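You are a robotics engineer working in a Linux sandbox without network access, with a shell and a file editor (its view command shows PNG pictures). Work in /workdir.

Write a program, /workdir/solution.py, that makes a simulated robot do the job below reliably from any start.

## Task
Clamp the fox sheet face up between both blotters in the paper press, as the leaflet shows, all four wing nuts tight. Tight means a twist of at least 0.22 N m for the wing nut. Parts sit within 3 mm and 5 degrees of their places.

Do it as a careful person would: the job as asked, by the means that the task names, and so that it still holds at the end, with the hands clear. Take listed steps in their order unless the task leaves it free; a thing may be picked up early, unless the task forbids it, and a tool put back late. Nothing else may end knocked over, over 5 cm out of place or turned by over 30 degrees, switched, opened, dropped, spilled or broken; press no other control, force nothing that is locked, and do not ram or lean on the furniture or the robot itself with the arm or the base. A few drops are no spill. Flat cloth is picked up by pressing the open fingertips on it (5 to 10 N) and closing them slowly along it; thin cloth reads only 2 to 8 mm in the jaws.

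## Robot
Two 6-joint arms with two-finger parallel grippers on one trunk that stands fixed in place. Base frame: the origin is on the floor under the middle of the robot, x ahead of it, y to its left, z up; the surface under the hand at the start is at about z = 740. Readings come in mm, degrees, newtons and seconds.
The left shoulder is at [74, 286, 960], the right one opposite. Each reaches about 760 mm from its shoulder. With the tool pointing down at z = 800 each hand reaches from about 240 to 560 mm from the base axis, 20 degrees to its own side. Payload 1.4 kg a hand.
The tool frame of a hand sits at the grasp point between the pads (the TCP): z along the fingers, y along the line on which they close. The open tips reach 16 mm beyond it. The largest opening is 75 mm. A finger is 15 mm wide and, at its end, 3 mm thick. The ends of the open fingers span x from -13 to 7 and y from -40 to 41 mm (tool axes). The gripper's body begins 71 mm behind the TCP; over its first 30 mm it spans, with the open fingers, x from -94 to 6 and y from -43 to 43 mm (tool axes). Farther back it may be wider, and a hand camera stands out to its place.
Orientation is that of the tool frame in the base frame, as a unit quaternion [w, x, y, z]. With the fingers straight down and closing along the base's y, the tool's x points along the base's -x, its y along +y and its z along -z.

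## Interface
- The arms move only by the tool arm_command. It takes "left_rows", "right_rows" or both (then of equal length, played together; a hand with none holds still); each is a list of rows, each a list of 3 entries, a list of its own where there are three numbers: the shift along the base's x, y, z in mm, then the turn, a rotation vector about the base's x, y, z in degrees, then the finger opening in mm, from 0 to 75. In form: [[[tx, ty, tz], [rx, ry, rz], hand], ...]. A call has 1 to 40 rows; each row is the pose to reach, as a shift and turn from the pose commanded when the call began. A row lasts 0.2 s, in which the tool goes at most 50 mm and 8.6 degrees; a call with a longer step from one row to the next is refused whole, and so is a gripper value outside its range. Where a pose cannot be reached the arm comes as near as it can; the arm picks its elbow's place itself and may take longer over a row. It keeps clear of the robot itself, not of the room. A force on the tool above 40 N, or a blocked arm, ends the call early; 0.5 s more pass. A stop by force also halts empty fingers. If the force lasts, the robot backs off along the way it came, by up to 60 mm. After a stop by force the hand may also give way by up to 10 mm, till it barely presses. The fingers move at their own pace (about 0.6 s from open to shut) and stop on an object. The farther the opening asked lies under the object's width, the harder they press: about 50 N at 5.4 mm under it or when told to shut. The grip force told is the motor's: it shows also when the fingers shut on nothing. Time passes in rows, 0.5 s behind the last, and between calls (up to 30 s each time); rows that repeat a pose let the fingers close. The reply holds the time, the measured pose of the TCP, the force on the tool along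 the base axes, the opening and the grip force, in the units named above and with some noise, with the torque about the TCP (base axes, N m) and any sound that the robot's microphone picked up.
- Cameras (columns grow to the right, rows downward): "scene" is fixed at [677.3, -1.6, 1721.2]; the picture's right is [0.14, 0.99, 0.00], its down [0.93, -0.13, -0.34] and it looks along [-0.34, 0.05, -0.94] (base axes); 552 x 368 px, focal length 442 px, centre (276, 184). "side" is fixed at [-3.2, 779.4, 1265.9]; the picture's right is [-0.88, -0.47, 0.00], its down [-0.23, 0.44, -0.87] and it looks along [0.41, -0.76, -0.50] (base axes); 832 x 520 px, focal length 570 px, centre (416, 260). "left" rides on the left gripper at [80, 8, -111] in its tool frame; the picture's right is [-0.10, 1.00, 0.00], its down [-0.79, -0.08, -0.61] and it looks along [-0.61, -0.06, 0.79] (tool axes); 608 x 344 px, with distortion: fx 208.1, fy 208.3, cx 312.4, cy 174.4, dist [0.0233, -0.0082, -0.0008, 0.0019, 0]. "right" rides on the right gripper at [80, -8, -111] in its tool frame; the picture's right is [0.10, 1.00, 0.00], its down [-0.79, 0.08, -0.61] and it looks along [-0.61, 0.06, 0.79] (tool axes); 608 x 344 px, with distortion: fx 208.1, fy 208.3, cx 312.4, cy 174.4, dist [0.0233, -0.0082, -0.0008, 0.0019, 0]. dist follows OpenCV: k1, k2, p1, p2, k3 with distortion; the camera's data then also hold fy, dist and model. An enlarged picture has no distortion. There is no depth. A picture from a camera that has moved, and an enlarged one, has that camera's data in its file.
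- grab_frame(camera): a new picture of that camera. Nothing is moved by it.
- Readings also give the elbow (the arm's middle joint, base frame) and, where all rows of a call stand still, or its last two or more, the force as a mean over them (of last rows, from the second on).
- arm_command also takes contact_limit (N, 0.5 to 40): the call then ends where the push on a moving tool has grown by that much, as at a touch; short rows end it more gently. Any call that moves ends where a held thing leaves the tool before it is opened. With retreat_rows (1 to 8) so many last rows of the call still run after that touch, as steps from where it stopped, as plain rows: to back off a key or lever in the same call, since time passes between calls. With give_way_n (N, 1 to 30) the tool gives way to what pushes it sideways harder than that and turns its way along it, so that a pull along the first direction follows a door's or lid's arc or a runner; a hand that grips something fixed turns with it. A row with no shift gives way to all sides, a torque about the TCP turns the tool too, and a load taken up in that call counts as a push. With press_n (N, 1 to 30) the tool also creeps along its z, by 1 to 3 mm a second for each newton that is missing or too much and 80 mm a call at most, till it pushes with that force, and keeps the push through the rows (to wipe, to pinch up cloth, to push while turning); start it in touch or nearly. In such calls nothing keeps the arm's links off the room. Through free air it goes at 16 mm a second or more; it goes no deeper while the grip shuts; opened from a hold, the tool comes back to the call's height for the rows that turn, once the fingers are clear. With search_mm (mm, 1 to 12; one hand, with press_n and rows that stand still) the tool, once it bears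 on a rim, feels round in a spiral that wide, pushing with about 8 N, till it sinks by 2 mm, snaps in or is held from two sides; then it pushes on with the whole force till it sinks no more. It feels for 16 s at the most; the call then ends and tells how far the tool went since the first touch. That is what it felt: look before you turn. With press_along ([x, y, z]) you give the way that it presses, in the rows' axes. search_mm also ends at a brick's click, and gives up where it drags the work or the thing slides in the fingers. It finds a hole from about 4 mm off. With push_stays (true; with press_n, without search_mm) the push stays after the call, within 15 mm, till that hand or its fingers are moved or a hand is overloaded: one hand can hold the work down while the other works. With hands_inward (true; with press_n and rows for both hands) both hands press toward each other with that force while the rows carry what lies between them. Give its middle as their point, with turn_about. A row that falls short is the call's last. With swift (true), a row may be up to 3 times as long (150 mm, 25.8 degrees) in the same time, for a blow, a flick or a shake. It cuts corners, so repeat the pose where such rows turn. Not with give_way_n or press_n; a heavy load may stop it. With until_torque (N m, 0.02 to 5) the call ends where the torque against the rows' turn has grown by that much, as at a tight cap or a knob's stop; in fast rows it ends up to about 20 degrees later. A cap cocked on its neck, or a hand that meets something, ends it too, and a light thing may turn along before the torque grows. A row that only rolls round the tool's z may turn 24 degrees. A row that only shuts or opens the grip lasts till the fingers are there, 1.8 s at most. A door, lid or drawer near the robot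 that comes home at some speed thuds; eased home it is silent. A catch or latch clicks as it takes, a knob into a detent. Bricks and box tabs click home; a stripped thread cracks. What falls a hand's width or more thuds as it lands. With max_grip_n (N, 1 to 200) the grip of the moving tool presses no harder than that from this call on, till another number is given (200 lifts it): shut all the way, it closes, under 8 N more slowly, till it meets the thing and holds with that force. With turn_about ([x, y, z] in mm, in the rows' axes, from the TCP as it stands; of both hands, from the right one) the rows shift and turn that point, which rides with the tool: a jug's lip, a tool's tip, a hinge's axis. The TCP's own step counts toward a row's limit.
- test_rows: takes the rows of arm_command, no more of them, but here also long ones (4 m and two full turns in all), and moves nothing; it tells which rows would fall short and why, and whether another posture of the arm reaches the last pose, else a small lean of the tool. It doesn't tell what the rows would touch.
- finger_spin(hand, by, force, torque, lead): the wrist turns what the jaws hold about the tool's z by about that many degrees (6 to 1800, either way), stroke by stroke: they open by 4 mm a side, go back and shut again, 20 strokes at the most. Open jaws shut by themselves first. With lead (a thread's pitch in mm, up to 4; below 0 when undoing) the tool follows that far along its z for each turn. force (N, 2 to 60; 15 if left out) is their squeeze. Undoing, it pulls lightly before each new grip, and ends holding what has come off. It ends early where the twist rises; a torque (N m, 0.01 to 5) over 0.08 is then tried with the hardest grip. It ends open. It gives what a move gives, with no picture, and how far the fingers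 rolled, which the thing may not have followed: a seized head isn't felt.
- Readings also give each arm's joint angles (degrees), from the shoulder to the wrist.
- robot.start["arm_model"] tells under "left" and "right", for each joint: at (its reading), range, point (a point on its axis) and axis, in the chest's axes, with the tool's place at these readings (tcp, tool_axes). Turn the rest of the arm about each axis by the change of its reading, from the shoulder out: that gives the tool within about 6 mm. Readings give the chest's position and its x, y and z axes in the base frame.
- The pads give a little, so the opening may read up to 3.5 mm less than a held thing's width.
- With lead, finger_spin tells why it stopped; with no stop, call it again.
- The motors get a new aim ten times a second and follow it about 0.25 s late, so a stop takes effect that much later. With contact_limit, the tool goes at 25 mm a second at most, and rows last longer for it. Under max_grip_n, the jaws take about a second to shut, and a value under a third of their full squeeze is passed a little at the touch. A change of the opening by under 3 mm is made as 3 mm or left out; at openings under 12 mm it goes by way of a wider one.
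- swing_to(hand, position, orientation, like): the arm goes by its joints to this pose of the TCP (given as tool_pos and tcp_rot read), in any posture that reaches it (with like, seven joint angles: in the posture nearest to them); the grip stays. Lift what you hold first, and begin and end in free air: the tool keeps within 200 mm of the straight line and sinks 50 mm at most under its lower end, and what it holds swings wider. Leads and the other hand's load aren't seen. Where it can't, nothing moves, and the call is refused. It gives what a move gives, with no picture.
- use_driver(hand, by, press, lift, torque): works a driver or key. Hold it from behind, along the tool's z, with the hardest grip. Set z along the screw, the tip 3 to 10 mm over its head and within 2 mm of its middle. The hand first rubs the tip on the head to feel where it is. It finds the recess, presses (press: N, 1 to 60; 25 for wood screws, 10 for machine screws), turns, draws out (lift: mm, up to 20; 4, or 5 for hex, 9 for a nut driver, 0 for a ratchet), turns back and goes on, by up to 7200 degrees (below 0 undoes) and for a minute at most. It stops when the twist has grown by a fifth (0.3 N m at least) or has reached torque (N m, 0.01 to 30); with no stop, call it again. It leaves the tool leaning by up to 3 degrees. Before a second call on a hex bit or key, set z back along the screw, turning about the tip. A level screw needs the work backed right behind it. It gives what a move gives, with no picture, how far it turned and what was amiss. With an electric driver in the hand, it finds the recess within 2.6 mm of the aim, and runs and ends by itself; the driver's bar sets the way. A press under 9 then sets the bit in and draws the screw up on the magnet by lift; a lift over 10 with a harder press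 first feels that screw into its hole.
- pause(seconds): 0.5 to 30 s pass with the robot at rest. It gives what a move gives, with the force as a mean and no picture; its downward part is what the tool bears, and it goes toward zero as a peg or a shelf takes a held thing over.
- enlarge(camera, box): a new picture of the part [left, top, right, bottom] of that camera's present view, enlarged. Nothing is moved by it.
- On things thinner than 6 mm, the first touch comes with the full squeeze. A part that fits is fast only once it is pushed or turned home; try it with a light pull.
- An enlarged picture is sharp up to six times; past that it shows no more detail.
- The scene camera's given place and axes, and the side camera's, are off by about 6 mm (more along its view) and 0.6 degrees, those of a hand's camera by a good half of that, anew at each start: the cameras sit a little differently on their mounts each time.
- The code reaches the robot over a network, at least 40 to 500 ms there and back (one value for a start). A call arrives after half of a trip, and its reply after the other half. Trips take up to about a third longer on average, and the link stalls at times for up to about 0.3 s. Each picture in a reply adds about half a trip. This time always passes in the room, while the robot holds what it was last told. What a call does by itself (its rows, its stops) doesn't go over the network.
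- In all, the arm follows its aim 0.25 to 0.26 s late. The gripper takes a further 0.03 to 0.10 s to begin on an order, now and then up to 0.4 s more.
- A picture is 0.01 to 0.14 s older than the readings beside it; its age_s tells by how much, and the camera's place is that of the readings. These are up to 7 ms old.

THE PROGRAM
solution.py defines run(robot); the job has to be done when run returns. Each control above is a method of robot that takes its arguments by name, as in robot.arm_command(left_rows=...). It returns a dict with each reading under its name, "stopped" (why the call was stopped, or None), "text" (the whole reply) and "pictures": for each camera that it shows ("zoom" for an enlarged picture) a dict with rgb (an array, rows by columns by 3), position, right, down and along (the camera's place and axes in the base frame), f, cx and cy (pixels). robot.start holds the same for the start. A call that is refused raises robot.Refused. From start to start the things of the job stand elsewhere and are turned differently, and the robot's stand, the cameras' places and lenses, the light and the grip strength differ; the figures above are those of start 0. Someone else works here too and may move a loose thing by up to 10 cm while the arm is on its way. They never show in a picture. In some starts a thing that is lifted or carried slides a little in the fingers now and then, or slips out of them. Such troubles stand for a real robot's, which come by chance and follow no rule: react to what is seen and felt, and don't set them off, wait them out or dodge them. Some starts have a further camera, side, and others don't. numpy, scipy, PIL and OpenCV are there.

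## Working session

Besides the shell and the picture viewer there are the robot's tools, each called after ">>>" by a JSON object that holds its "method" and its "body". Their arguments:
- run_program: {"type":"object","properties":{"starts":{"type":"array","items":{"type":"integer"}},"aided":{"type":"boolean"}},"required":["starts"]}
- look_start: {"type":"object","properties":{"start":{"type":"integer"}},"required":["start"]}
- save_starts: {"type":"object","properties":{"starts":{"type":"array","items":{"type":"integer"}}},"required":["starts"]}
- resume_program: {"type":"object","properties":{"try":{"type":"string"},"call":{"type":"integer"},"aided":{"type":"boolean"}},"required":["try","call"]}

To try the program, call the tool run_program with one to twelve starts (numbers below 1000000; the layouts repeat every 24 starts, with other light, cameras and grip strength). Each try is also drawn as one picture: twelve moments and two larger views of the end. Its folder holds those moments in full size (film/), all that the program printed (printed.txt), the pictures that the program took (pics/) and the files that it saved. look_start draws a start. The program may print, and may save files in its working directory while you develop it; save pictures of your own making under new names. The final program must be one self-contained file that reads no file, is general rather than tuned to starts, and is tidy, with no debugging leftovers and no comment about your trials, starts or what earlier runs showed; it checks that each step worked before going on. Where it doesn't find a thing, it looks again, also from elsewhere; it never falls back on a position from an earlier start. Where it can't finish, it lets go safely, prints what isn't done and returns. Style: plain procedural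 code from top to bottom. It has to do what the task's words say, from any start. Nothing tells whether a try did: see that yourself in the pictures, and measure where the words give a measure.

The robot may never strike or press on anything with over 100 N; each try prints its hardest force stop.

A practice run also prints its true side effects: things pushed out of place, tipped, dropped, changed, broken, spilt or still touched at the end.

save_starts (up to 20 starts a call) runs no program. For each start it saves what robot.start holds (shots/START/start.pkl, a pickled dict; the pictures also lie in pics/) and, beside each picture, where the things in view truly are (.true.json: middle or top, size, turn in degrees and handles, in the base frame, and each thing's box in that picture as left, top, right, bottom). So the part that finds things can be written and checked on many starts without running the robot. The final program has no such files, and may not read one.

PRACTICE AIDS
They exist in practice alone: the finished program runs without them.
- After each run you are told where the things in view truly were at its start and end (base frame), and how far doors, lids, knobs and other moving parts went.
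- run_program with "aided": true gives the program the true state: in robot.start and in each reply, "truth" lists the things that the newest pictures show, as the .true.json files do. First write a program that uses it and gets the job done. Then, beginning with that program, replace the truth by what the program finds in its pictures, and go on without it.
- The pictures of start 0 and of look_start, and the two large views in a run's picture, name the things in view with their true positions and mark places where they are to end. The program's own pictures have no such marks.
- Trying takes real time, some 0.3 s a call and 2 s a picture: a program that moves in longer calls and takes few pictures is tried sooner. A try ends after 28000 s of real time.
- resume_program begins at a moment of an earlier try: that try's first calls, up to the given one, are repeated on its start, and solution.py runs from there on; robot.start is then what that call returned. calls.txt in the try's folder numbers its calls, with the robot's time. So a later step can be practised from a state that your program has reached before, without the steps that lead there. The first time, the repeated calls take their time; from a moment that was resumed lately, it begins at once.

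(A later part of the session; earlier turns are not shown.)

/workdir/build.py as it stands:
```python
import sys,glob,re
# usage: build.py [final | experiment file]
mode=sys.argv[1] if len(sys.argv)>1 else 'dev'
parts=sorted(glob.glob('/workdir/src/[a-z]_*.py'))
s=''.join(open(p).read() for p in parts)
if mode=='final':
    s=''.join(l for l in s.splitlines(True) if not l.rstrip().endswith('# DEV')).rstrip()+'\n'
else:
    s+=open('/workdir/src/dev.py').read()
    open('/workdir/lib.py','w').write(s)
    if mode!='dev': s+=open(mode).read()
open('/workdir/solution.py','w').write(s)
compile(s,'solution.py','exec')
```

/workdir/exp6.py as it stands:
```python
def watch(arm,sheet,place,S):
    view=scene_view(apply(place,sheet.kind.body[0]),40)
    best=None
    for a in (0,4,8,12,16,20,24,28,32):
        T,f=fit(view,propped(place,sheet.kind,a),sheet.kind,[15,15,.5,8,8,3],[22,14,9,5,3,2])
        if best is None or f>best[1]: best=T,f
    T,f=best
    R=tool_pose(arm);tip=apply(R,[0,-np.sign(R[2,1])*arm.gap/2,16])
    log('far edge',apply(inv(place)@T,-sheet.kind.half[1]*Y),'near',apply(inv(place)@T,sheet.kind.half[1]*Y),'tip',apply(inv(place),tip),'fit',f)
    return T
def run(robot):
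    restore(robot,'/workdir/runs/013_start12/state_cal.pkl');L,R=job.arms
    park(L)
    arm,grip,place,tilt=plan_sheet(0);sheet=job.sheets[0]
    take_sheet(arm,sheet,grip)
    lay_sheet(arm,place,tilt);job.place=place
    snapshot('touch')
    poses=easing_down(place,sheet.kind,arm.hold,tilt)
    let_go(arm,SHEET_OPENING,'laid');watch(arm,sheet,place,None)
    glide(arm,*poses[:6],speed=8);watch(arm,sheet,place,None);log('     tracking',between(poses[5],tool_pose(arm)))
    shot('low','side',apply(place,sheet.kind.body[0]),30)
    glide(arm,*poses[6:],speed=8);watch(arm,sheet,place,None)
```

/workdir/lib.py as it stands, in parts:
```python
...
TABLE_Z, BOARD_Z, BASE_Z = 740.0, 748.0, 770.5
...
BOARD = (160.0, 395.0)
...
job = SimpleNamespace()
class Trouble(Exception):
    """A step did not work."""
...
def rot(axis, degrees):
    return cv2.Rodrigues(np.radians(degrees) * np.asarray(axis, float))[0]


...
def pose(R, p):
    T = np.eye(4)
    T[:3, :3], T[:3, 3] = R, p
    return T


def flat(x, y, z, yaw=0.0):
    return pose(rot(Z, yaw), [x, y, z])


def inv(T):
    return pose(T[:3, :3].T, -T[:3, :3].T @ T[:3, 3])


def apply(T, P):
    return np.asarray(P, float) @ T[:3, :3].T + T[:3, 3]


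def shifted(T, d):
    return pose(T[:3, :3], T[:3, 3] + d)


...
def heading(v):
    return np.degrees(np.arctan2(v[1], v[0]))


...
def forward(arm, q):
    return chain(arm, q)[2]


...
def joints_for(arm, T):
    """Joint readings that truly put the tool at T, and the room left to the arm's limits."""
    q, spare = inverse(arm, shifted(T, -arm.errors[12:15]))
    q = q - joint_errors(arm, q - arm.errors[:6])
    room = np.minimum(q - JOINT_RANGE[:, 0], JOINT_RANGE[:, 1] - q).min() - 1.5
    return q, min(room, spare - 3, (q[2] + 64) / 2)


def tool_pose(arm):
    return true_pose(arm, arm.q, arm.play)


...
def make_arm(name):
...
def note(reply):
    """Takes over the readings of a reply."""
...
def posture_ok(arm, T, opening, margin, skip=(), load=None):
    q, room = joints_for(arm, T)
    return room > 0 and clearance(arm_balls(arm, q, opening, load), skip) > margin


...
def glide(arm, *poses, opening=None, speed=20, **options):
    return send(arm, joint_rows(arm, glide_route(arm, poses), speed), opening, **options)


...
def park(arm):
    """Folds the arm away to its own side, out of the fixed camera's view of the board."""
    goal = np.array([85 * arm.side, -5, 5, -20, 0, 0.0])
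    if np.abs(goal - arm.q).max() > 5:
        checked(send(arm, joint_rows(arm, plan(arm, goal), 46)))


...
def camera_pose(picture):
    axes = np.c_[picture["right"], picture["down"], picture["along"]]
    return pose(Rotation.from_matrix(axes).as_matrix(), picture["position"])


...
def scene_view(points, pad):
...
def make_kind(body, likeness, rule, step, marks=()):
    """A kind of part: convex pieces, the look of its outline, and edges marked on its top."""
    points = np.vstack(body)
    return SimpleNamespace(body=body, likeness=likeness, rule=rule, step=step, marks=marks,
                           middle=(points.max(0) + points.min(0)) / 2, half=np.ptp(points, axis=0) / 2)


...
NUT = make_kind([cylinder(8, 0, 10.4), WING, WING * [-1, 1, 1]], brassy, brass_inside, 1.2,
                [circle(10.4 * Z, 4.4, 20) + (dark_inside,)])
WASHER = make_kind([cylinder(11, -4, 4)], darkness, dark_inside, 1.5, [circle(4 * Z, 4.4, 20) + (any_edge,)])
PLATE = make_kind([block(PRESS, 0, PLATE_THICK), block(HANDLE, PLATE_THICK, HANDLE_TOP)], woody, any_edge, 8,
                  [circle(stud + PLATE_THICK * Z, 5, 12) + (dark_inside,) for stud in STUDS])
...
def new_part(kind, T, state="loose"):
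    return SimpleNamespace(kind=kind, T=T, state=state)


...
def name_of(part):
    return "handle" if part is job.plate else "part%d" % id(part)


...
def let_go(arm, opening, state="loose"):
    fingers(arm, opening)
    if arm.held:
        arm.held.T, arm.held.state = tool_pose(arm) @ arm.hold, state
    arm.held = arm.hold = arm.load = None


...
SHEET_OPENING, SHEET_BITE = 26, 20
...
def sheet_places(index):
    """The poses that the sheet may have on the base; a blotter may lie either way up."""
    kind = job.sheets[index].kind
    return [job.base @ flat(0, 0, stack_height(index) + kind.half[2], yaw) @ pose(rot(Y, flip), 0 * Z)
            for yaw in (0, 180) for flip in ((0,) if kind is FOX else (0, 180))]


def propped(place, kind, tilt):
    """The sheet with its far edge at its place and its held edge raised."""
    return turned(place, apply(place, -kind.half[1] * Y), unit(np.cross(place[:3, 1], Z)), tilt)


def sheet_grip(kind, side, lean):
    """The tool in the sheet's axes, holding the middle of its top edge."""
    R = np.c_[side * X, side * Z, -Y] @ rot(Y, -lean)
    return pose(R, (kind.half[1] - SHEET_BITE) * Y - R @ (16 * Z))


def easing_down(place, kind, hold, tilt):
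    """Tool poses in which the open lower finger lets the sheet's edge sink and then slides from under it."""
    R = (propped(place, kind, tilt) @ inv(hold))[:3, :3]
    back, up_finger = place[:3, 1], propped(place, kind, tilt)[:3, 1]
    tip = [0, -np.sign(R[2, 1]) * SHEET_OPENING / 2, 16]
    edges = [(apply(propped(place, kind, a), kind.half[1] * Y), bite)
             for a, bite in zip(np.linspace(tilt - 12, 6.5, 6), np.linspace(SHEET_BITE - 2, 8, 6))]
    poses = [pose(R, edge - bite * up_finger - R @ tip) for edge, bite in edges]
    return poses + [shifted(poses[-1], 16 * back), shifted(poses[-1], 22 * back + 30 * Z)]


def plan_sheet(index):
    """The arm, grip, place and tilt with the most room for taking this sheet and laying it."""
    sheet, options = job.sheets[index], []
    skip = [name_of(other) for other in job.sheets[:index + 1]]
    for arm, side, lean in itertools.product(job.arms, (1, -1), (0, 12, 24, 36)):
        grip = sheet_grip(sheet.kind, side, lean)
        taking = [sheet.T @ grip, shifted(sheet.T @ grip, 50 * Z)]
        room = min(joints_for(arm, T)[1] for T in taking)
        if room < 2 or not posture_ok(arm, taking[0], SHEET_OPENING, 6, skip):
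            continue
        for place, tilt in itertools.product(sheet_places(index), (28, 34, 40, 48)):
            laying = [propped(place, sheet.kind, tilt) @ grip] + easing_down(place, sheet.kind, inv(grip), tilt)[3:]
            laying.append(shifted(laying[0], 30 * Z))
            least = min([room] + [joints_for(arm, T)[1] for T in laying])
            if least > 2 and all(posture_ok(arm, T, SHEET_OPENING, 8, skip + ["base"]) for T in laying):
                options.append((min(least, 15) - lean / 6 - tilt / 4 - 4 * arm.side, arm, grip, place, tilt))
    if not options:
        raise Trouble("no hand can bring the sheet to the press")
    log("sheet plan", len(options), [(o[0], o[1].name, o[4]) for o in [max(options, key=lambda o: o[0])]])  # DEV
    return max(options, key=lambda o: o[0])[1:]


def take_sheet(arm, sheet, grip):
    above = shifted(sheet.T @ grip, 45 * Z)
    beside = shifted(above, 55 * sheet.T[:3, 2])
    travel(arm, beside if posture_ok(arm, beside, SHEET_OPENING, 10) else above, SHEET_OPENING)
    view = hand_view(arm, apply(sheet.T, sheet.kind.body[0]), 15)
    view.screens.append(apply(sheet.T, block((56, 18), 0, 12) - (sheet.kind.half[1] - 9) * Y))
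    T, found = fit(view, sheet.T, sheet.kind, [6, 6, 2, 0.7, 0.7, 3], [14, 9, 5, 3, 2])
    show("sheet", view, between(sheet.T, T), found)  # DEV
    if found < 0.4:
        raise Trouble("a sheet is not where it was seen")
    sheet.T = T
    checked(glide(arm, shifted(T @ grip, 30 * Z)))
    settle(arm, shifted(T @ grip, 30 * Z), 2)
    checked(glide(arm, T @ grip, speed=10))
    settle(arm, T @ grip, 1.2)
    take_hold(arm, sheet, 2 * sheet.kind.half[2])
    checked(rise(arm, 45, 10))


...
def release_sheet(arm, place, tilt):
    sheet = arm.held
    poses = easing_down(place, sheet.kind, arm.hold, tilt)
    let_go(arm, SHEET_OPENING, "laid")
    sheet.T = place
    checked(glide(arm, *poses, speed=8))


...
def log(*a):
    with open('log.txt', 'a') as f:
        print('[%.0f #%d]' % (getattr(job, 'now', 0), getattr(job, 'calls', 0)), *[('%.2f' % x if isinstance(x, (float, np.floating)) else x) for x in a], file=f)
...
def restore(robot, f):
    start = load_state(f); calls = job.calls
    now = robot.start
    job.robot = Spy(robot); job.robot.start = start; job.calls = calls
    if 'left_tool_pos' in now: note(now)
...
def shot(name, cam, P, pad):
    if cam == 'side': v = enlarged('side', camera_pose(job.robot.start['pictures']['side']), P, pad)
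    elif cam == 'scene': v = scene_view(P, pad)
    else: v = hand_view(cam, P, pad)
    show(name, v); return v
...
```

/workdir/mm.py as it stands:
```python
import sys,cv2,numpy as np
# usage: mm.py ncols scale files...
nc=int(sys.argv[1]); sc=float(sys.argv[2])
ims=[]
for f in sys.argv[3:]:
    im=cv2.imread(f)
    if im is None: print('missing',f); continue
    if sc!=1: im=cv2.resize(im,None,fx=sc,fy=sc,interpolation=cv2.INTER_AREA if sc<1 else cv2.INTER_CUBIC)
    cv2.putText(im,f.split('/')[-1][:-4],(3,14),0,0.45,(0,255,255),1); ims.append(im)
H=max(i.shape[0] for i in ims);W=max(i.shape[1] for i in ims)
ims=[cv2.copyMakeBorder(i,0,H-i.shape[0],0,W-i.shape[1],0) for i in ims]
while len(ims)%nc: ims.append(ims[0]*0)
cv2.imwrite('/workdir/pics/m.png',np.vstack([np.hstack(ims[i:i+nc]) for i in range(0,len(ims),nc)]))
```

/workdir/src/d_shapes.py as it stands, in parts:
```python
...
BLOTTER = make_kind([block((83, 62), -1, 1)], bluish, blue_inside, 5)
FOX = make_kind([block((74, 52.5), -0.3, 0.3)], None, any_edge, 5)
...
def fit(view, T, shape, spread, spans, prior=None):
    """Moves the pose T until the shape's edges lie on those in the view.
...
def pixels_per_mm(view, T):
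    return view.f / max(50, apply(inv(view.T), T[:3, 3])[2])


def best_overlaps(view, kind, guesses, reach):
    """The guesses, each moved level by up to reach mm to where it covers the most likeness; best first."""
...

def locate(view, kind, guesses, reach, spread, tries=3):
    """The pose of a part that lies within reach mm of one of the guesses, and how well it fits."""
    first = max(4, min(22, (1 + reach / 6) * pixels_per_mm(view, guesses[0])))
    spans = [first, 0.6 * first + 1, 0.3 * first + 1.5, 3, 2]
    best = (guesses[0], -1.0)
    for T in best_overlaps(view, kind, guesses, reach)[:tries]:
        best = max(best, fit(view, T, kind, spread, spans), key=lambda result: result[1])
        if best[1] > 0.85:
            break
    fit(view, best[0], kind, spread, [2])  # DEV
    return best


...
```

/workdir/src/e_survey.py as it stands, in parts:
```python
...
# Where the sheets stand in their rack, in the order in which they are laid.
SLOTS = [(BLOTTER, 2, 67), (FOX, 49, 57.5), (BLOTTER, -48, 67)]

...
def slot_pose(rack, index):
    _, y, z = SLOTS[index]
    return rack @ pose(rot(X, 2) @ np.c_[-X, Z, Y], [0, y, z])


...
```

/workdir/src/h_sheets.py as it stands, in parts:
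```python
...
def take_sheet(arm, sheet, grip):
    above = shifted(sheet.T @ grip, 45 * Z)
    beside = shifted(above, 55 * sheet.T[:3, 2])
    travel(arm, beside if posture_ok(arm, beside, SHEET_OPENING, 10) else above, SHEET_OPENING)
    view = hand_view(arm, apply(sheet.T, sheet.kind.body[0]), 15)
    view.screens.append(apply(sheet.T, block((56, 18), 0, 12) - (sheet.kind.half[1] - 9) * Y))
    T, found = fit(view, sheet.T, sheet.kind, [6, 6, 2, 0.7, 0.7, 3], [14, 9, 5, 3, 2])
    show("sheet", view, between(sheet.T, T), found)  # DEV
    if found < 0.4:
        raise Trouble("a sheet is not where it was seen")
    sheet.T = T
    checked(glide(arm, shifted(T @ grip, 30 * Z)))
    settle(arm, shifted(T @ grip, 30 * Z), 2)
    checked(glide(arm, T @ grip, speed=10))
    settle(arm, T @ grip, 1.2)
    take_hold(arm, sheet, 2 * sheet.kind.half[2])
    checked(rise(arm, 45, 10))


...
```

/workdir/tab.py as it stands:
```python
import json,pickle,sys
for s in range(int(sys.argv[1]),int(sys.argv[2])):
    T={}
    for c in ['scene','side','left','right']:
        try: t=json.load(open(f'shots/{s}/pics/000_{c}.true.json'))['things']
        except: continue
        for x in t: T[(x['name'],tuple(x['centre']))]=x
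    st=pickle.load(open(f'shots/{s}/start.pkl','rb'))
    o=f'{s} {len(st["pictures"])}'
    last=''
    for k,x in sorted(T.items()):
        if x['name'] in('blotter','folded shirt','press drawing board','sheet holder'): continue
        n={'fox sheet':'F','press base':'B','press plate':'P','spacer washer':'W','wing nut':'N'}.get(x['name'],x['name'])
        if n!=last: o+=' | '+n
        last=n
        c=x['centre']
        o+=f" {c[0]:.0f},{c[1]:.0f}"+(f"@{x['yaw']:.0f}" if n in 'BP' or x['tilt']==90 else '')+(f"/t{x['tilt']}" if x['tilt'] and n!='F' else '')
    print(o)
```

View /workdir/pics/m.png

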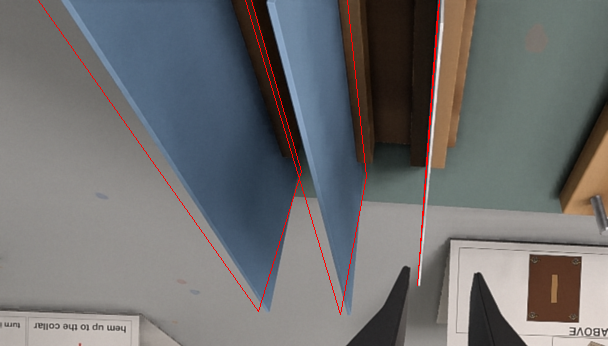

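```bash
cd /workdir && python3 - <<'E'
import json,numpy as np
for s in range(0,40,3):
    t=json.load(open(f'shots/{s}/pics/000_scene.true.json'))
    th=t if isinstance(t,list) else t.get('things',t)
    h=[x for x in th if x['name']=='sheet holder']
    if not h: continue
    h=h[0]
    print(s,h['centre'],h['yaw'],[(x['name'][:3],np.round(np.subtract(x['centre'],h['centre']),1).tolist(),x['tilt'],x['yaw']) for x in th if x['name'] in('blotter','fox sheet')])
print([x for x in th if x['name']=='fox sheet'])
E
python3 tab.py 0 24
```

```text
0 [483.0, -160.0, 762.0] -90.0 [('blo', [0.0, 2.0, 53.0], 92, 90.0), ('fox', [0.0, 49.0, 43.0], 88, -90.0), ('blo', [0.0, -48.0, 53.0], 92, 90.0)]
6 [533.0, -260.0, 762.0] -90.0 [('blo', [0.0, 2.0, 53.0], 92, 90.0), ('fox', [0.0, 49.0, 43.0], 88, -90.0), ('blo', [0.0, -48.0, 53.0], 92, 90.0)]
9 [533.0, -160.0, 762.0] -90.0 [('blo', [0.0, 2.0, 53.0], 92, 90.0), ('fox', [0.0, 49.0, 43.0], 88, -90.0), ('blo', [0.0, -48.0, 53.0], 92, 90.0)]
12 [483.0, -60.0, 762.0] -90.0 [('blo', [0.0, 2.0, 53.0], 92, 90.0), ('fox', [0.0, 49.0, 43.0], 88, -90.0), ('blo', [0.0, -48.0, 53.0], 92, 90.0)]
15 [533.0, -210.0, 762.0] -90.0 [('blo', [0.0, 2.0, 53.0], 92, 90.0), ('fox', [0.0, 49.0, 43.0], 88, -90.0), ('blo', [0.0, -48.0, 53.0], 92, 90.0)]
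18 [533.0, -110.0, 762.0] -90.0 [('blo', [0.0, 2.0, 53.0], 92, 90.0), ('fox', [0.0, 49.0, 43.0], 88, -90.0), ('blo', [0.0, -48.0, 53.0], 92, 90.0)]
21 [583.0, -210.0, 762.0] -90.0 [('blo', [0.0, 2.0, 53.0], 92, 90.0), ('fox', [0.0, 49.0, 43.0], 88, -90.0), ('blo', [0.0, -48.0, 53.0], 92, 90.0)]
24 [483.0, -160.0, 762.0] -90.0 [('blo', [0.0, 2.0, 53.0], 92, 90.0), ('fox', [0.0, 49.0, 43.0], 88, -90.0), ('blo', [0.0, -48.0, 53.0], 92, 90.0)]
27 [583.0, -110.0, 762.0] -90.0 [('blo', [0.0, 2.0, 53.0], 92, 90.0), ('fox', [0.0, 49.0, 43.0], 88, -90.0), ('blo', [0.0, -48.0, 53.0], 92, 90.0)]
30 [533.0, -260.0, 762.0] -90.0 [('blo', [0.0, 2.0, 53.0], 92, 90.0), ('fox', [0.0, 49.0, 43.0], 88, -90.0), ('blo', [0.0, -48.0, 53.0], 92, 90.0)]
33 [533.0, -160.0, 762.0] -90.0 [('blo', [0.0, 2.0, 53.0], 92, 90.0), ('fox', [0.0, 49.0, 43.0], 88, -90.0), ('blo', [0.0, -48.0, 53.0], 92, 90.0)]
36 [483.0, -60.0, 762.0] -90.0 [('blo', [0.0, 2.0, 53.0], 92, 90.0), ('fox', [0.0, 49.0, 43.0], 88, -90.0), ('blo', [0.0, -48.0, 53.0], 92, 90.0)]
39 [533.0, -210.0, 762.0] -90.0 [('blo', [0.0, 2.0, 53.0], 92, 90.0), ('fox', [0.0, 49.0, 43.0], 88, -90.0), ('blo', [0.0, -48.0, 53.0], 92, 90.0)]
[{'name': 'fox sheet', 'centre': [533.0, -161.0, 805.0], 'size': [105.0, 148.0, 1.0], 'yaw': -90.0, 'tilt': 88, 'foot_top_z': [753.0, 858.0], 'box': [380, 102, 396, 179]}]
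0 4 | F 483,-111 | B 503,34@-87 | P 469,273@-3 | W 281,168 295,432 344,22 349,74 | N 326,-246 326,-184 326,-122 342,-73@87/t90
1 4 | F 533,-11 | B 508,200@-90 | P 523,455@-90 | W 334,592 375,382 394,600/t37 474,327 | N 370,0@20/t90 376,-84 376,40 387,-160@90/t90
2 4 | F 533,-11 | B 508,200@-90 | P 539,542@0 | W 332,544 341,211 355,321 375,427 | N 369,-100@14/t90 376,-146 376,-22 377,20@148/t90
3 4 | F 583,-61 | B 558,150@-90 | P 597,409@-86 | W 374,273/t40 381,188 384,523 536,539 | N 426,-196 426,-10 438,-86@70/t90 441,-143@-55/t90
4 4 | F 533,-61 | B 508,150@-90 | P 533,407@83 | W 324,164/t40 339,289 377,518 608,272 | N 376,-196 376,-134 376,-72 376,-10
5 4 | F 583,-11 | B 560,167@-91 | P 584,480@-96 | W 385,338 392,230 393,550 422,598/t46 | N 426,-146 426,-84 426,-22 426,40
6 4 | F 533,-211 | B 508,0@-90 | P 523,255@-90 | W 344,128 360,392 440,132 504,379 | N 376,-346 376,-284 376,-222 394,-150@-165/t90
7 4 | F 533,-111 | B 508,100@-90 | P 523,355@-90 | W 324,112/t44 345,413 374,312 440,502/t30 | N 364,-240@-21/t90 365,-194@-120/t90 376,-122 376,-60
8 4 | F 583,-11 | B 558,200@-90 | P 573,455@-90 | W 382,441 395,281 413,586 489,329 | N 405,55@138/t90 412,-34@92/t90 426,-146 426,-84
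9 4 | F 533,-111 | B 508,100@-90 | P 523,355@-90 | W 322,489/t33 341,387 358,223 415,476 | N 376,-246 376,-184 376,-122 376,-60
10 4 | F 583,-11 | B 558,200@-90 | P 507,597@-2/t4 | W 372,381/t33 372,491/t31 407,242 435,426 | N 425,49@-112/t90 426,-146 426,-84 426,-22
11 4 | F 483,-211 | B 458,0@-90 | P 470,355@163 | W 273,106/t38 274,48/t42 340,150 497,171 | N 320,-295@-64/t90 326,-346 326,-222 326,-160
12 4 | F 483,-11 | leaflet 740,233 | B 458,200@-90 | P 478,549@30 | W 282,570 311,481 422,333 532,332 | N 326,-84 326,-22 326,40 333,-152@136/t90
13 4 | F 483,-111 | B 458,100@-90 | P 473,355@-90 | W 275,499/t32 285,427 306,54 474,229 | N 326,-246 326,-184 337,-82@178/t90 343,-129@-36/t90
14 4 | F 533,-211 | B 508,0@-90 | P 549,335@-2 | W 329,111 371,316 392,127 446,125 | N 354,-243@154/t90 376,-346 376,-284 376,-160
15 4 | F 533,-161 | B 508,50@-90 | P 523,305@-90 | W 335,438 370,173 415,430 477,173 | N 376,-234 376,-172 376,-110 384,-306@-57/t90
16 4 | F 483,-161 | B 458,50@-90 | P 510,300@3 | W 273,221/t36 286,394 311,273 320,448/t41 | N 326,-296 326,-234 326,-172 326,-110
17 4 | F 533,-111 | B 508,100@-90 | P 523,355@-90 | W 332,363 370,222 463,485 529,234 | N 367,-174@-5/t90 376,-246 376,-60 389,-133@-134/t90
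18 4 | F 533,-61 | B 508,150@-90 | P 523,405@-90 | W 324,220/t40 342,367 393,529 503,537 | N 376,-196 376,-134 376,-72 378,5@72/t90
19 4 | F 483,-161 | B 458,50@-90 | P 519,295@2 | W 275,193/t43 303,426 341,184 386,428 | N 312,-315@-179/t90 326,-234 326,-172 326,-110
20 4 | F 483,-161 | B 466,19@-89 | P 481,369@-177 | W 274,245/t38 326,214 447,212 493,209 | N 309,-216@-65/t90 326,-172 326,-110 327,-280@-84/t90
21 4 | F 583,-161 | B 558,50@-90 | P 540,258@92 | W 396,437 397,74 469,449/t39 530,449/t44 | N 425,-189@91/t90 426,-296 426,-234 426,-110
22 4 | F 483,-61 | B 433,144@179 | P 498,431@-170 | W 274,388/t40 300,223 325,481 351,336 | N 326,-180@-162/t90 326,-134 326,-72 334,-38@-6/t90
23 4 | F 583,-61 | B 532,166@75 | P 573,405@-90 | W 392,496 405,366 417,419 461,531 | N 426,-134 426,-72 426,-10 442,-212@35/t90
```

```bash
cd /workdir && python3 - <<'E'
import re
p='src/e_survey.py';s=open(p).read()
s=s.replace("SLOTS = [(BLOTTER, 2, 67), (FOX, 49, 57.5), (BLOTTER, -48, 67)]","SLOTS = [(BLOTTER, 2, 67), (FOX, 49, 57.5), (BLOTTER, -48, 67)]")
s=s.replace("""    _, y, z = SLOTS[index]
    return rack @ pose(rot(X, 2) @ np.c_[-X, Z, Y], [0, y, z])""","""    kind, y, z = SLOTS[index]
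    return rack @ pose(rot(X, 2 if kind is FOX else -2) @ np.c_[-X, Z, Y], [0, y, z])""")
open(p,'w').write(s)
p='src/d_shapes.py';s=open(p).read()
s=s.replace('''def locate(view, kind, guesses, reach, spread, tries=3):
    """The pose of a part that lies within reach mm of one of the guesses, and how well it fits."""
    first = max(4, min(22, (1 + reach / 6) * pixels_per_mm(view, guesses[0])))
    spans = [first, 0.6 * first + 1, 0.3 * first + 1.5, 3, 2]
    best = (guesses[0], -1.0)
    for T in best_overlaps(view, kind, guesses, reach)[:tries]:
        best = max(best, fit(view, T, kind, spread, spans), key=lambda result: result[1])
        if best[1] > 0.85:
            break
    fit(view, best[0], kind, spread, [2])  # DEV
    return best
''','''def best_fit(view, kind, guesses, reach, spread):
    """The best of the fits that begin at the guesses and seek edges up to reach mm away."""
    first = max(4, min(22, reach * pixels_per_mm(view, guesses[0])))
    spans = [first, 0.6 * first + 1, 0.3 * first + 1.5, 3, 2]
    best = (guesses[0], -1.0)
    for T in guesses:
        best = max(best, fit(view, T, kind, spread, spans), key=lambda result: result[1])
        if best[1] > 0.85:
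            break
    fit(view, best[0], kind, spread, [2])  # DEV
    return best


def locate(view, kind, guesses, reach, spread, tries=3):
    """The pose of a part that lies within reach mm of one of the guesses, and how well it fits."""
    return best_fit(view, kind, best_overlaps(view, kind, guesses, reach)[:tries], 1 + reach / 6, spread)
''')
open(p,'w').write(s)
p='src/h_sheets.py';s=open(p).read()
s=s.replace("""    T, found = fit(view, sheet.T, sheet.kind, [6, 6, 2, 0.7, 0.7, 3], [14, 9, 5, 3, 2])
""","""    guesses = [shifted(sheet.T, aside * sheet.T[:3, 2]) for aside in (0, 5, -5, 10, -10)]
    T, found = best_fit(view, sheet.kind, guesses, 5, [6, 6, 2, 1, 0.7, 3])
""")
open(p,'w').write(s)
p='exp6.py';s=open(p).read()
s=s.replace("    park(L)\n","    park(L)\n    for i,sh in enumerate(job.sheets): sh.T=slot_pose(job.rack,i)\n")
open(p,'w').write(s)
E
python3 build.py exp6.py
```

```text
(no output)
```

>>> {"method": "resume_program", "body": {"try": "013_start12", "call": 52, "aided": true}}

```text
start 12: the program ran to its end; ended at 102 s after 28 calls; force stops 0; side effects: none; picture: runs/017_start12/film.png
truly, at the start (base frame, mm): press base middle [458.0, 200.0, 776.0], turned -90.0 degrees; blotter middle [483.0, -58.0, 815.0], turned 90.0 degrees; fox sheet middle [483.0, -11.0, 805.0], turned -90.0 degrees; blotter middle [483.0, -108.0, 815.0], turned 90.0 degrees; press plate middle [478.0, 549.0, 767.0], turned 30.0 degrees; spacer washer middle [532.0, 332.0, 752.0], turned -164.0 degrees; spacer washer middle [422.0, 333.0, 752.0], turned 34.0 degrees; spacer washer middle [311.0, 481.0, 752.0], turned 90.0 degrees; spacer washer middle [282.0, 570.0, 752.0], turned -98.0 degrees; wing nut middle [326.0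, 40.0, 758.0], turned 160.0 degrees; wing nut middle [326.0, -22.0, 758.0], turned 175.0 degrees; wing nut middle [326.0, -84.0, 758.0], turned -170.0 degrees; wing nut middle [333.0, -152.0, 756.0], turned 136.0 degrees; press drawing board middle [438.0, 200.0, 744.0], turned -90.0 degrees; sheet holder middle [483.0, -60.0, 762.0], turned -90.0 degrees; leaflet middle [740.0, 233.0, 873.0], turned -89.0 degrees
truly, at the end (base frame, mm): press base middle [458.0, 200.0, 776.0], turned -90.0 degrees; blotter middle [459.0, 209.0, 771.0], turned -89.0 degrees; fox sheet middle [483.0, -11.0, 805.0], turned -90.0 degrees; blotter middle [483.0, -108.0, 815.0], turned 90.0 degrees; press plate middle [478.0, 549.0, 767.0], turned 30.0 degrees; spacer washer middle [532.0, 332.0, 752.0], turned -164.0 degrees; spacer washer middle [422.0, 333.0, 752.0], turned 34.0 degrees; spacer washer middle [311.0, 481.0, 752.0], turned 90.0 degrees; spacer washer middle [282.0, 570.0, 752.0], turned -98.0 degrees; wing nut middle [326.0, 40.0, 758.0], turned 160.0 degrees; wing nut middle [326.0, -22.0, 758.0], turned 175.0 degrees; wing nut middle [326.0, -84.0, 758.0], turned -170.0 degrees; wing nut middle [335.0, -153.0, 756.0], turned 136.0 degrees; press drawing board middle [438.0, 200.0, 744.0], turned -90.0 degrees; sheet holder middle [483.0, -60.0, 762.0], turned -90.0 degrees; leaflet middle [740.0, 233.0, 873.0], turned -89.0 degrees
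```

```bash
cd /workdir && cat runs/017_start12/log.txt; python3 mm.py 2 0.9 runs/017_start12/dbg/001* runs/017_start12/dbg/00[4-6]*.jpg 2>/dev/null
```

```text
[72 #53] sheet plan 11 [(5.0, 'right', 40)]
[77 #55] 001_sheet [ 0.44  0.61  0.07  0.01 -0.02 -0.15] 0.94
[82 #58] gap 1.00 2.00
[87 #61] 002_held [ 0.16  4.03 -0.   -0.55  1.12  0.33] 0.93
[92 #68] 003_held [ 0.01 -0.33 -0.    0.26 -0.12  0.2 ] 0.94
[94 #71] 004_held [-0.01 -0.16 -0.   -0.44  0.25 -0.02] 0.88
[95 #73] 005_held [ 0.2   0.28 -0.    0.41 -0.1  -0.  ] 0.96
[95 #73] touch [ 1.01  0.97  1.27  0.51 -0.1  -0.05] [1.  1.2 0.7]
[95 #73] snapshot touch
[96 #75] far edge [  0.11 -63.95  -5.19] near [-0.73 39.03 63.88] tip [ 0.42 26.97 56.26] fit 0.97
[99 #77] far edge [  0.5  -66.27  -4.94] near [ 0.26 57.3   5.37] tip [-0.72 53.32 11.61] fit 0.95
[99 #77]      tracking [ 0.6   1.66  2.66  0.35 -0.31 -0.12]
[99 #78] 006_low
[102 #80] far edge [ -0.31 -71.23  -3.3 ] near [-1.99 52.6   2.88] tip [-1.12 74.24 40.11] fit 0.95
missing runs/017_start12/dbg/001_sheet.pkl
```

View /workdir/pics/m.png

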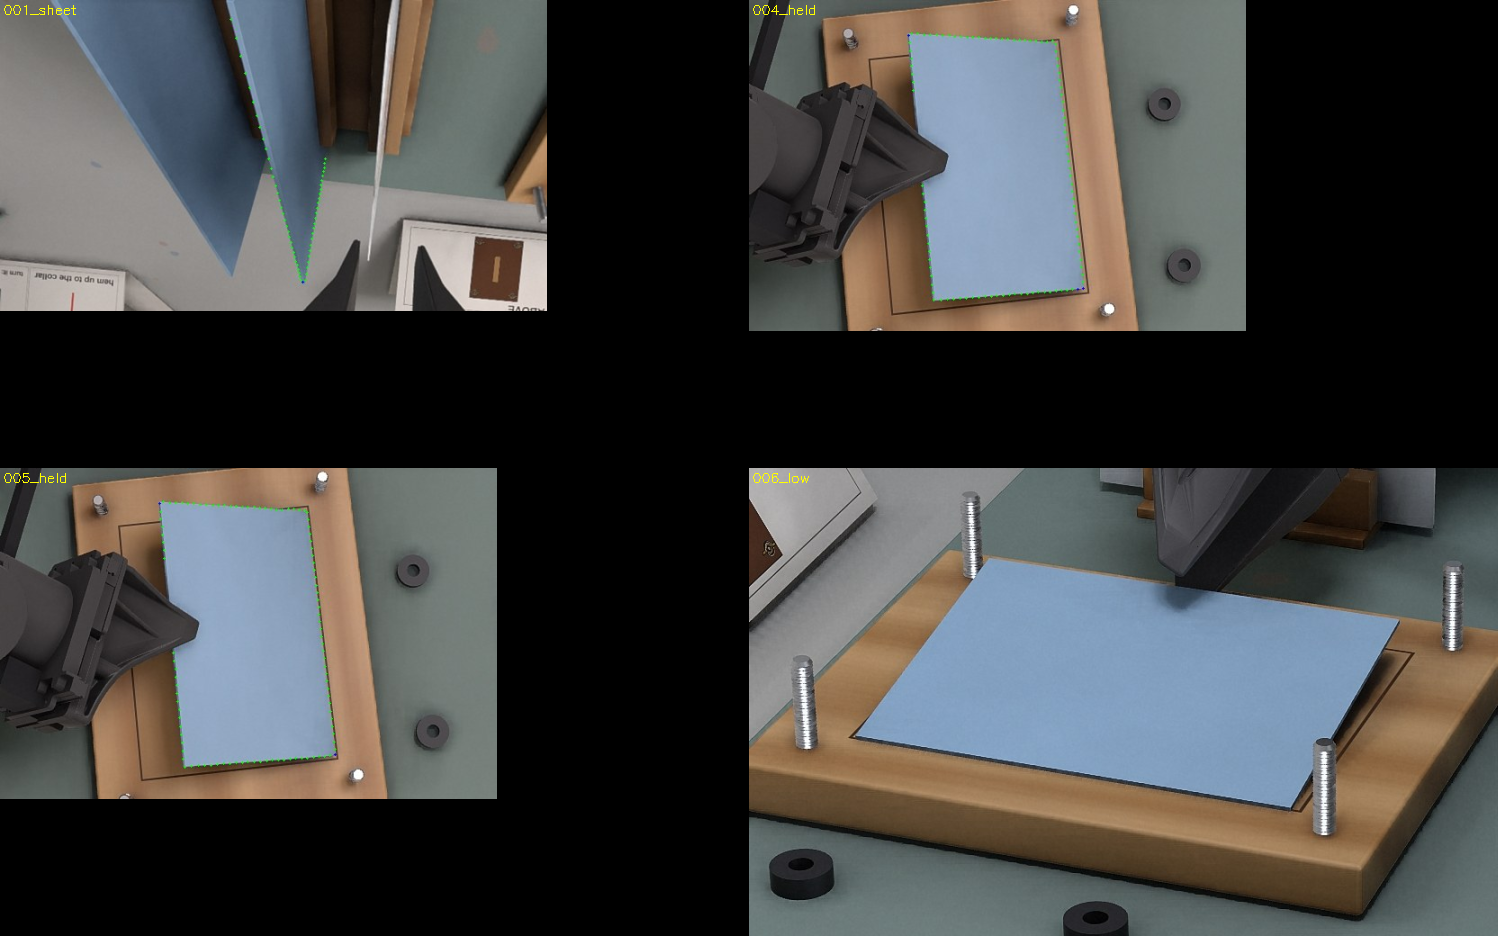

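```bash
cd /workdir && cat > exp6.py <<'E'
def watch(arm,sheet,place,tilt,name=''):
    view=scene_view(apply(place,sheet.kind.body[0]),30)
    k=sheet.kind;off=flat(0,-k.half[1],0)
    far=make_kind([k.body[0]+k.half[1]*Y],k.likeness,k.rule,k.step)
    T,f=best_fit(view,far,[propped(place,k,a)@off for a in (tilt,tilt+5,max(0,tilt-5))],7,[15,15,.01,8,.3,3])
    T=T@inv(off)
    R=tool_pose(arm);tip=apply(R,[0,-np.sign(R[2,1])*arm.gap/2,16])
    near=apply(inv(place)@T,k.half[1]*Y)
    log(name,'far',apply(inv(place)@T,-k.half[1]*Y)+k.half[1]*Y,'near',near,'tip',apply(inv(place),tip),'fit',f)
    return np.degrees(np.arcsin(abs(near[2])/124))
def run(robot):
    restore(robot,'/workdir/runs/017_start12/state_touch.pkl');L,R=job.arms
    arm,place,tilt,sheet=R,job.place,40,job.sheets[0]
    poses=easing_down(place,sheet.kind,arm.hold,tilt)
    watch(arm,sheet,place,40,'held')
    let_go(arm,SHEET_OPENING,'laid');watch(arm,sheet,place,34,'open')
    glide(arm,*poses[:3],speed=8);watch(arm,sheet,place,20,'half')
    glide(arm,*poses[3:6],speed=8);a=watch(arm,sheet,place,7,'low')
    T=shifted(poses[5],-6*Z)
    glide(arm,T,speed=4);a=watch(arm,sheet,place,a,'lower')
    for i in range(8):
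        T=shifted(T,1.5*place[:3,1]);glide(arm,T,speed=2);a=watch(arm,sheet,place,a,'back')
        if i%2==0: shot('low','side',apply(tool_pose(arm),[[0,13,16],[0,-13,16]]),20)
E
python3 build.py exp6.py
```

```text
(no output)
```

>>> {"method": "resume_program", "body": {"try": "017_start12", "call": 73, "aided": true}}

```text
start 12: the program ran to its end; ended at 112 s after 29 calls; force stops 0; side effects: none; picture: runs/018_start12/film.png
truly, at the start (base frame, mm): press base middle [458.0, 200.0, 776.0], turned -90.0 degrees; blotter middle [483.0, -58.0, 815.0], turned 90.0 degrees; fox sheet middle [483.0, -11.0, 805.0], turned -90.0 degrees; blotter middle [483.0, -108.0, 815.0], turned 90.0 degrees; press plate middle [478.0, 549.0, 767.0], turned 30.0 degrees; spacer washer middle [532.0, 332.0, 752.0], turned -164.0 degrees; spacer washer middle [422.0, 333.0, 752.0], turned 34.0 degrees; spacer washer middle [311.0, 481.0, 752.0], turned 90.0 degrees; spacer washer middle [282.0, 570.0, 752.0], turned -98.0 degrees; wing nut middle [326.0, 40.0, 758.0], turned 160.0 degrees; wing nut middle [326.0, -22.0, 758.0], turned 175.0 degrees; wing nut middle [326.0, -84.0, 758.0], turned -170.0 degrees; wing nut middle [333.0, -152.0, 756.0], turned 136.0 degrees; press drawing board middle [438.0, 200.0, 744.0], turned -90.0 degrees; sheet holder middle [483.0, -60.0, 762.0], turned -90.0 degrees; leaflet middle [740.0, 233.0, 873.0], turned -89.0 degrees
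truly, at the end (base frame, mm): press base middle [458.0, 200.0, 776.0], turned -90.0 degrees; blotter middle [459.0, 209.0, 771.0], turned -90.0 degrees; fox sheet middle [483.0, -11.0, 805.0], turned -90.0 degrees; blotter middle [483.0, -108.0, 815.0], turned 90.0 degrees; press plate middle [478.0, 549.0, 767.0], turned 30.0 degrees; spacer washer middle [532.0, 332.0, 752.0], turned -164.0 degrees; spacer washer middle [422.0, 333.0, 752.0], turned 34.0 degrees; spacer washer middle [311.0, 481.0, 752.0], turned 90.0 degrees; spacer washer middle [282.0, 570.0, 752.0], turned -98.0 degrees; wing nut middle [326.0, 40.0, 758.0], turned 160.0 degrees; wing nut middle [326.0, -22.0, 758.0], turned 175.0 degrees; wing nut middle [326.0, -84.0, 758.0], turned -170.0 degrees; wing nut middle [335.0, -153.0, 756.0], turned 136.0 degrees; press drawing board middle [438.0, 200.0, 744.0], turned -90.0 degrees; sheet holder middle [483.0, -60.0, 762.0], turned -90.0 degrees; leaflet middle [740.0, 233.0, 873.0], turned -89.0 degrees
```

```bash
cd /workdir && cat runs/018_start12/log.txt; python3 mm.py 2 0.7 runs/018_start12/dbg/*.jpg
```

```text
[95 #74] held far [-0.53  1.6  -0.  ] near [-0.07 35.01 79.19] tip [ 1.61 19.12 64.79] fit 0.87
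[96 #76] open far [-0.45  0.39 -0.  ] near [-0.26 41.03 69.57] tip [ 1.4  27.09 54.78] fit 0.84
[98 #78] half far [-0.5  -1.54 -0.  ] near [-0.87 52.07 44.85] tip [-0.38 41.98 34.62] fit 0.97
[100 #80] low far [-0.22 -1.72  0.  ] near [-0.68 59.38 14.9 ] tip [-0.65 53.58 11.06] fit 0.96
[101 #82] lower far [ 0.07 -2.59 -0.  ] near [ 1.08 59.25  6.19] tip [ 1.25 54.27  2.36] fit 0.96
[103 #84] back far [-0.03 -5.22 -0.  ] near [-0.97 56.74  2.65] tip [-1.07 54.92  3.76] fit 0.94
[103 #85] 001_low
[105 #87] back far [-0.13  1.71 -0.  ] near [-2.01 63.66  2.64] tip [-1.26 56.67  3.37] fit 0.41
[106 #89] back far [-0.16  1.81 -0.  ] near [-1.97 63.77  2.2 ] tip [-0.41 57.54  2.96] fit 0.41
[106 #90] 002_low
[107 #92] back far [-0.41  2.75 -0.  ] near [-1.99 64.7   3.05] tip [-0.57 58.76  3.24] fit 0.41
[108 #94] back far [-0.23  2.21 -0.  ] near [-1.98 64.17  2.42] tip [ 0.68 60.86  2.87] fit 0.41
[108 #95] 003_low
[109 #97] back far [-0.36  3.22 -0.  ] near [-1.99 65.18  2.89] tip [-0.67 62.22  3.07] fit 0.41
[111 #99] back far [-0.27  1.89 -0.  ] near [-2.01 63.84  3.05] tip [ 0.19 63.12  3.14] fit 0.40
[111 #100] 004_low
[112 #102] back far [-0.12  1.72 -0.  ] near [-1.99 63.68  2.53] tip [-0.29 65.5   2.86] fit 0.40
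```

View /workdir/pics/m.png

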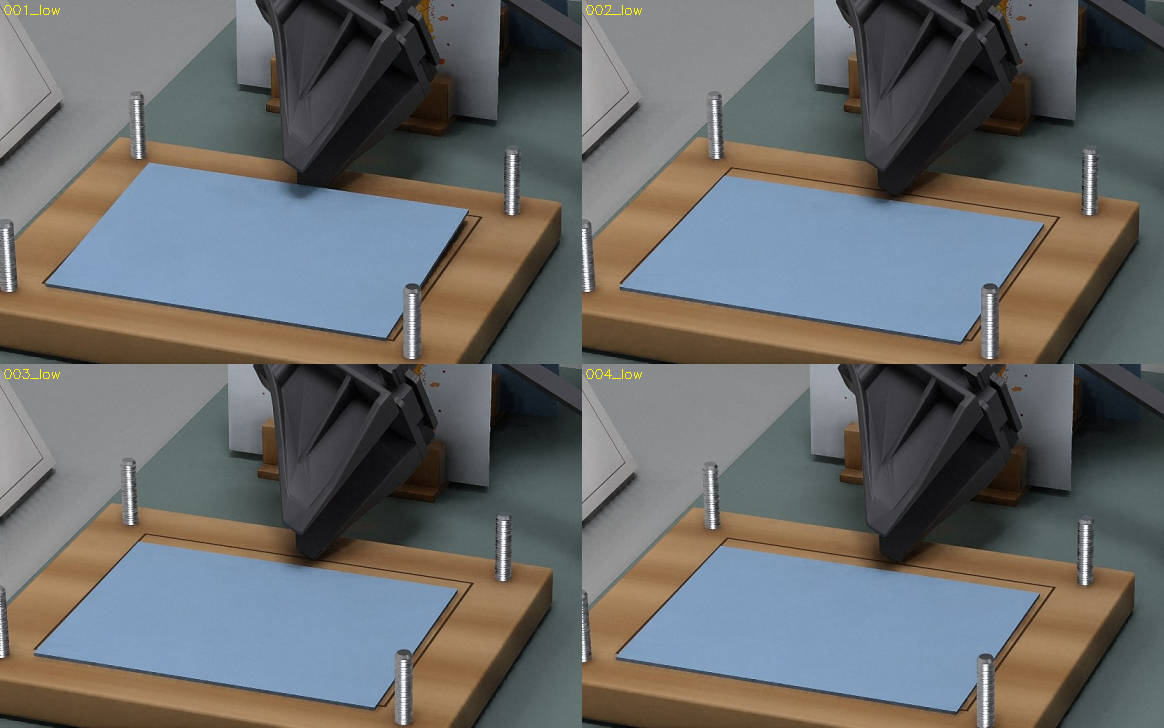

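```bash
cd /workdir && cat > off.py <<'E'
# offline job state from the saved truth
from lib import *
import json,glob,lib
class FR:
    Refused=Exception
def things(s):
    d={}
    for f in glob.glob(f'shots/{s}/pics/*.true.json'):
        t=json.load(open(f));th=t if isinstance(t,list) else t.get('things',t)
        for x in th: d[(x['name'],tuple(x['centre']))]=x
    return list(d.values())
def setup(s):
    r=FR();r.start=pickle.load(open(f'shots/{s}/start.pkl','rb'));job.robot=r
    job.arms=[make_arm('left'),make_arm('right')];note(r.start)
    for a in job.arms: a.q=np.array([85*a.side,-5,5,-20,0,0.]);a.command=forward(a,a.q)
    job.scene_pose=camera_pose(r.start['pictures']['scene'])
    th=things(s);g=lambda n:[x for x in th if x['name']==n]
    b=g('press drawing board')[0];job.board=flat(*b['centre'][:2],748,b['yaw']+90)
    b=g('press base')[0];job.base=flat(*b['centre'][:2],BASE_Z,b['yaw']+90)
    job.base=job.base@flat(0,0,0,0 if b['size'][0]<b['size'][1] else 90)
    p=g('press plate')[0];job.plate=new_part(PLATE,flat(*p['centre'][:2],748,p['yaw']+(90 if p['size'][0]<p['size'][1] else 0)))
    h=g('sheet holder')[0];job.rack=flat(*h['centre'][:2],748,h['yaw']+90)
    job.sheets=[new_part(k,slot_pose(job.rack,i),'racked') for i,(k,_,_) in enumerate(SLOTS)]
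    job.washers=[]
    for w in g('spacer washer'):
        c=np.array(w['centre']);T=flat(*c)
        if w.get('tilt',0)>10:
            l=apply(inv(job.board),c);ax=int(np.argmax(np.abs(l[:2])-BOARD));dn=job.board[:3,ax]*np.sign(l[ax])
            T=pose(rot(np.cross(Z,dn),w['tilt']),c)
        job.washers.append(new_part(WASHER,T))
    job.nuts=[]
    for n in g('wing nut'):
        c=n['centre']
        job.nuts.append(new_part(NUT,flat(c[0],c[1],748+8,n['yaw'])@pose(rot(X,-90),-10*Y) if n.get('tilt',0)>45 else flat(c[0],c[1],748,n['yaw'])))
lib.log=lambda *a:print(*[('%.1f'%x if isinstance(x,(float,np.floating)) else x) for x in a])
E
python3 - <<'E'
p='/workdir/src/h_sheets.py';s=open(p).read()
a=s.index('def easing_down');b=s.index('def take_sheet')
s=s[:a]+'''def easing_down(place, kind, hold, tilt):
    """The opening, and the tool poses, in which the lower finger lets the sheet's edge sink and leaves it."""
    R = (propped(place, kind, tilt) @ inv(hold))[:3, :3]
    width, back, up_finger = 2 * kind.half[1], place[:3, 1], propped(place, kind, tilt)[:3, 1]
    last = np.degrees((6 + 11 * up_finger[2]) / width)
    opening = min(74, 2 * width * np.sin(np.radians(tilt - last - 2)))
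    first = tilt - np.degrees(np.arcsin(opening / 2 / width))
    tip = [0, -np.sign(R[2, 1]) * opening / 2, 16]
    edges = [(apply(propped(place, kind, a), kind.half[1] * Y), bite)
             for a, bite in zip(np.linspace(first, last, 4), np.linspace(SHEET_BITE - 6, 11, 4))]
    poses = [pose(R, edge - bite * up_finger - R @ tip) for edge, bite in edges[1:]]
    return opening, poses + [shifted(poses[-1], 20 * back), shifted(poses[-1], 20 * back + 30 * Z)]


def plan_sheet(index):
    """The arm, grip, place and tilt that lay this sheet at the flattest, with room to spare."""
    sheet, options = job.sheets[index], []
    skip = [name_of(other) for other in job.sheets[:index + 1]]
    for arm, side, lean in itertools.product(job.arms, (1, -1), (-12, 0, 12, 24, 36)):
        grip = sheet_grip(sheet.kind, side, lean)
        taking = [sheet.T @ grip, shifted(sheet.T @ grip, 50 * Z)]
        room = min(joints_for(arm, T)[1] for T in taking)
        if room < 2 or not posture_ok(arm, taking[0], SHEET_OPENING, 6, skip):
            continue
        for place in sheet_places(index):
            for tilt in range(20, 53, 4):
                held = propped(place, sheet.kind, tilt) @ grip
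                opening, poses = easing_down(place, sheet.kind, inv(grip), tilt)
                least = min([room] + [joints_for(arm, T)[1] for T in [held, shifted(held, 30 * Z)] + poses])
                if (least > 2 and posture_ok(arm, held, 4, 8, skip)
                        and all(posture_ok(arm, T, opening, 8, skip + ["base"]) for T in poses[2:])):
                    options.append((min(least, 8) - abs(lean) / 6 - tilt - 4 * arm.side, arm, grip, place, tilt))
                    break
    if not options:
        raise Trouble("no hand can bring the sheet to the press")
    return max(options, key=lambda o: o[0])[1:]


'''+s[b:]
s=s.replace('''    poses = easing_down(place, sheet.kind, arm.hold, tilt)
    let_go(arm, SHEET_OPENING, "laid")''','''    opening, poses = easing_down(place, sheet.kind, arm.hold, tilt)
    let_go(arm, opening, "laid")''')
open(p,'w').write(s)
E
python3 build.py; cat > t3.py <<'E'
from off import *
for s in range(24):
    setup(s);out=[]
    for i in range(3):
        try:
            arm,grip,place,tilt=plan_sheet(i);out.append('%s t%d lean%d h%d'%(arm.name[0],tilt,np.degrees(np.arcsin(grip[0,2])),heading(-place[:3,1])))
            job.sheets[i].T=place;job.sheets[i].state='laid'
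        except Trouble as e: out.append('NONE');job.sheets[i].T=sheet_places(i)[0]
    print(s,job.base[:2,3],int(heading(job.base[:3,0])),out)
E
time python3 t3.py
```

```text
0 [503.  34.] 3 ['NONE', 'r t32 lean-12 h92', 'r t28 lean-12 h92']Traceback (most recent call last):
  File "/workdir/t3.py", line 3, in <module>
    setup(s);out=[]
    ~~~~~^^^
  File "/workdir/off.py", line 18, in setup
    b=g('press drawing board')[0];job.board=flat(*b['centre'][:2],748,b['yaw']+90)
      ~~~~~~~~~~~~~~~~~~~~~~~~^^^
IndexError: list index out of range

real	0m1.091s
user	0m1.105s
sys	0m0.074s
```

```bash
cd /workdir && python3 - <<'E'
p='off.py';s=open(p).read()
s=s.replace("b=g('press drawing board')[0];job.board=flat(*b['centre'][:2],748,b['yaw']+90)","h=g('sheet holder')[0];job.board=flat(h['centre'][0]-45,h['centre'][1]+260,748,0)")
open(p,'w').write(s)
E
time python3 t3.py
```

```text
0 [503.  34.] 3 ['NONE', 'r t32 lean-12 h92', 'r t28 lean-12 h92']Traceback (most recent call last):
  File "/workdir/t3.py", line 3, in <module>
    setup(s);out=[]
    ~~~~~^^^
  File "/workdir/off.py", line 18, in setup
    h=g('sheet holder')[0];job.board=flat(h['centre'][0]-45,h['centre'][1]+260,748,0)
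      ~~~~~~~~~~~~~~~~~^^^
IndexError: list index out of range

real	0m0.998s
user	0m1.124s
sys	0m0.049s
```

```bash
cd /workdir && cat tab.py; python3 - <<'E'
import json,glob
for s in range(24):
    n=set()
    for f in glob.glob(f'/workdir/shots/{s}/pics/*.true.json'):
        t=json.load(open(f));th=t if isinstance(t,list) else t.get('things',t)
        n|={x['name'] for x in th}
    print(s,[k for k in('sheet holder','press drawing board','press base','press plate','blotter','fox sheet') if k not in n],end='; ')
E
```

```text
import json,pickle,sys
for s in range(int(sys.argv[1]),int(sys.argv[2])):
    T={}
    for c in ['scene','side','left','right']:
        try: t=json.load(open(f'shots/{s}/pics/000_{c}.true.json'))['things']
        except: continue
        for x in t: T[(x['name'],tuple(x['centre']))]=x
    st=pickle.load(open(f'shots/{s}/start.pkl','rb'))
    o=f'{s} {len(st["pictures"])}'
    last=''
    for k,x in sorted(T.items()):
        if x['name'] in('blotter','folded shirt','press drawing board','sheet holder'): continue
        n={'fox sheet':'F','press base':'B','press plate':'P','spacer washer':'W','wing nut':'N'}.get(x['name'],x['name'])
        if n!=last: o+=' | '+n
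        last=n
        c=x['centre']
        o+=f" {c[0]:.0f},{c[1]:.0f}"+(f"@{x['yaw']:.0f}" if n in 'BP' or x['tilt']==90 else '')+(f"/t{x['tilt']}" if x['tilt'] and n!='F' else '')
    print(o)
0 []; 1 ['sheet holder', 'press drawing board']; 2 ['sheet holder']; 3 ['sheet holder', 'press drawing board']; 4 ['sheet holder']; 5 ['sheet holder']; 6 []; 7 ['sheet holder']; 8 ['sheet holder']; 9 []; 10 []; 11 []; 12 []; 13 []; 14 []; 15 []; 16 []; 17 []; 18 ['press drawing board']; 19 []; 20 []; 21 []; 22 ['sheet holder']; 23 ['sheet holder']; 
```

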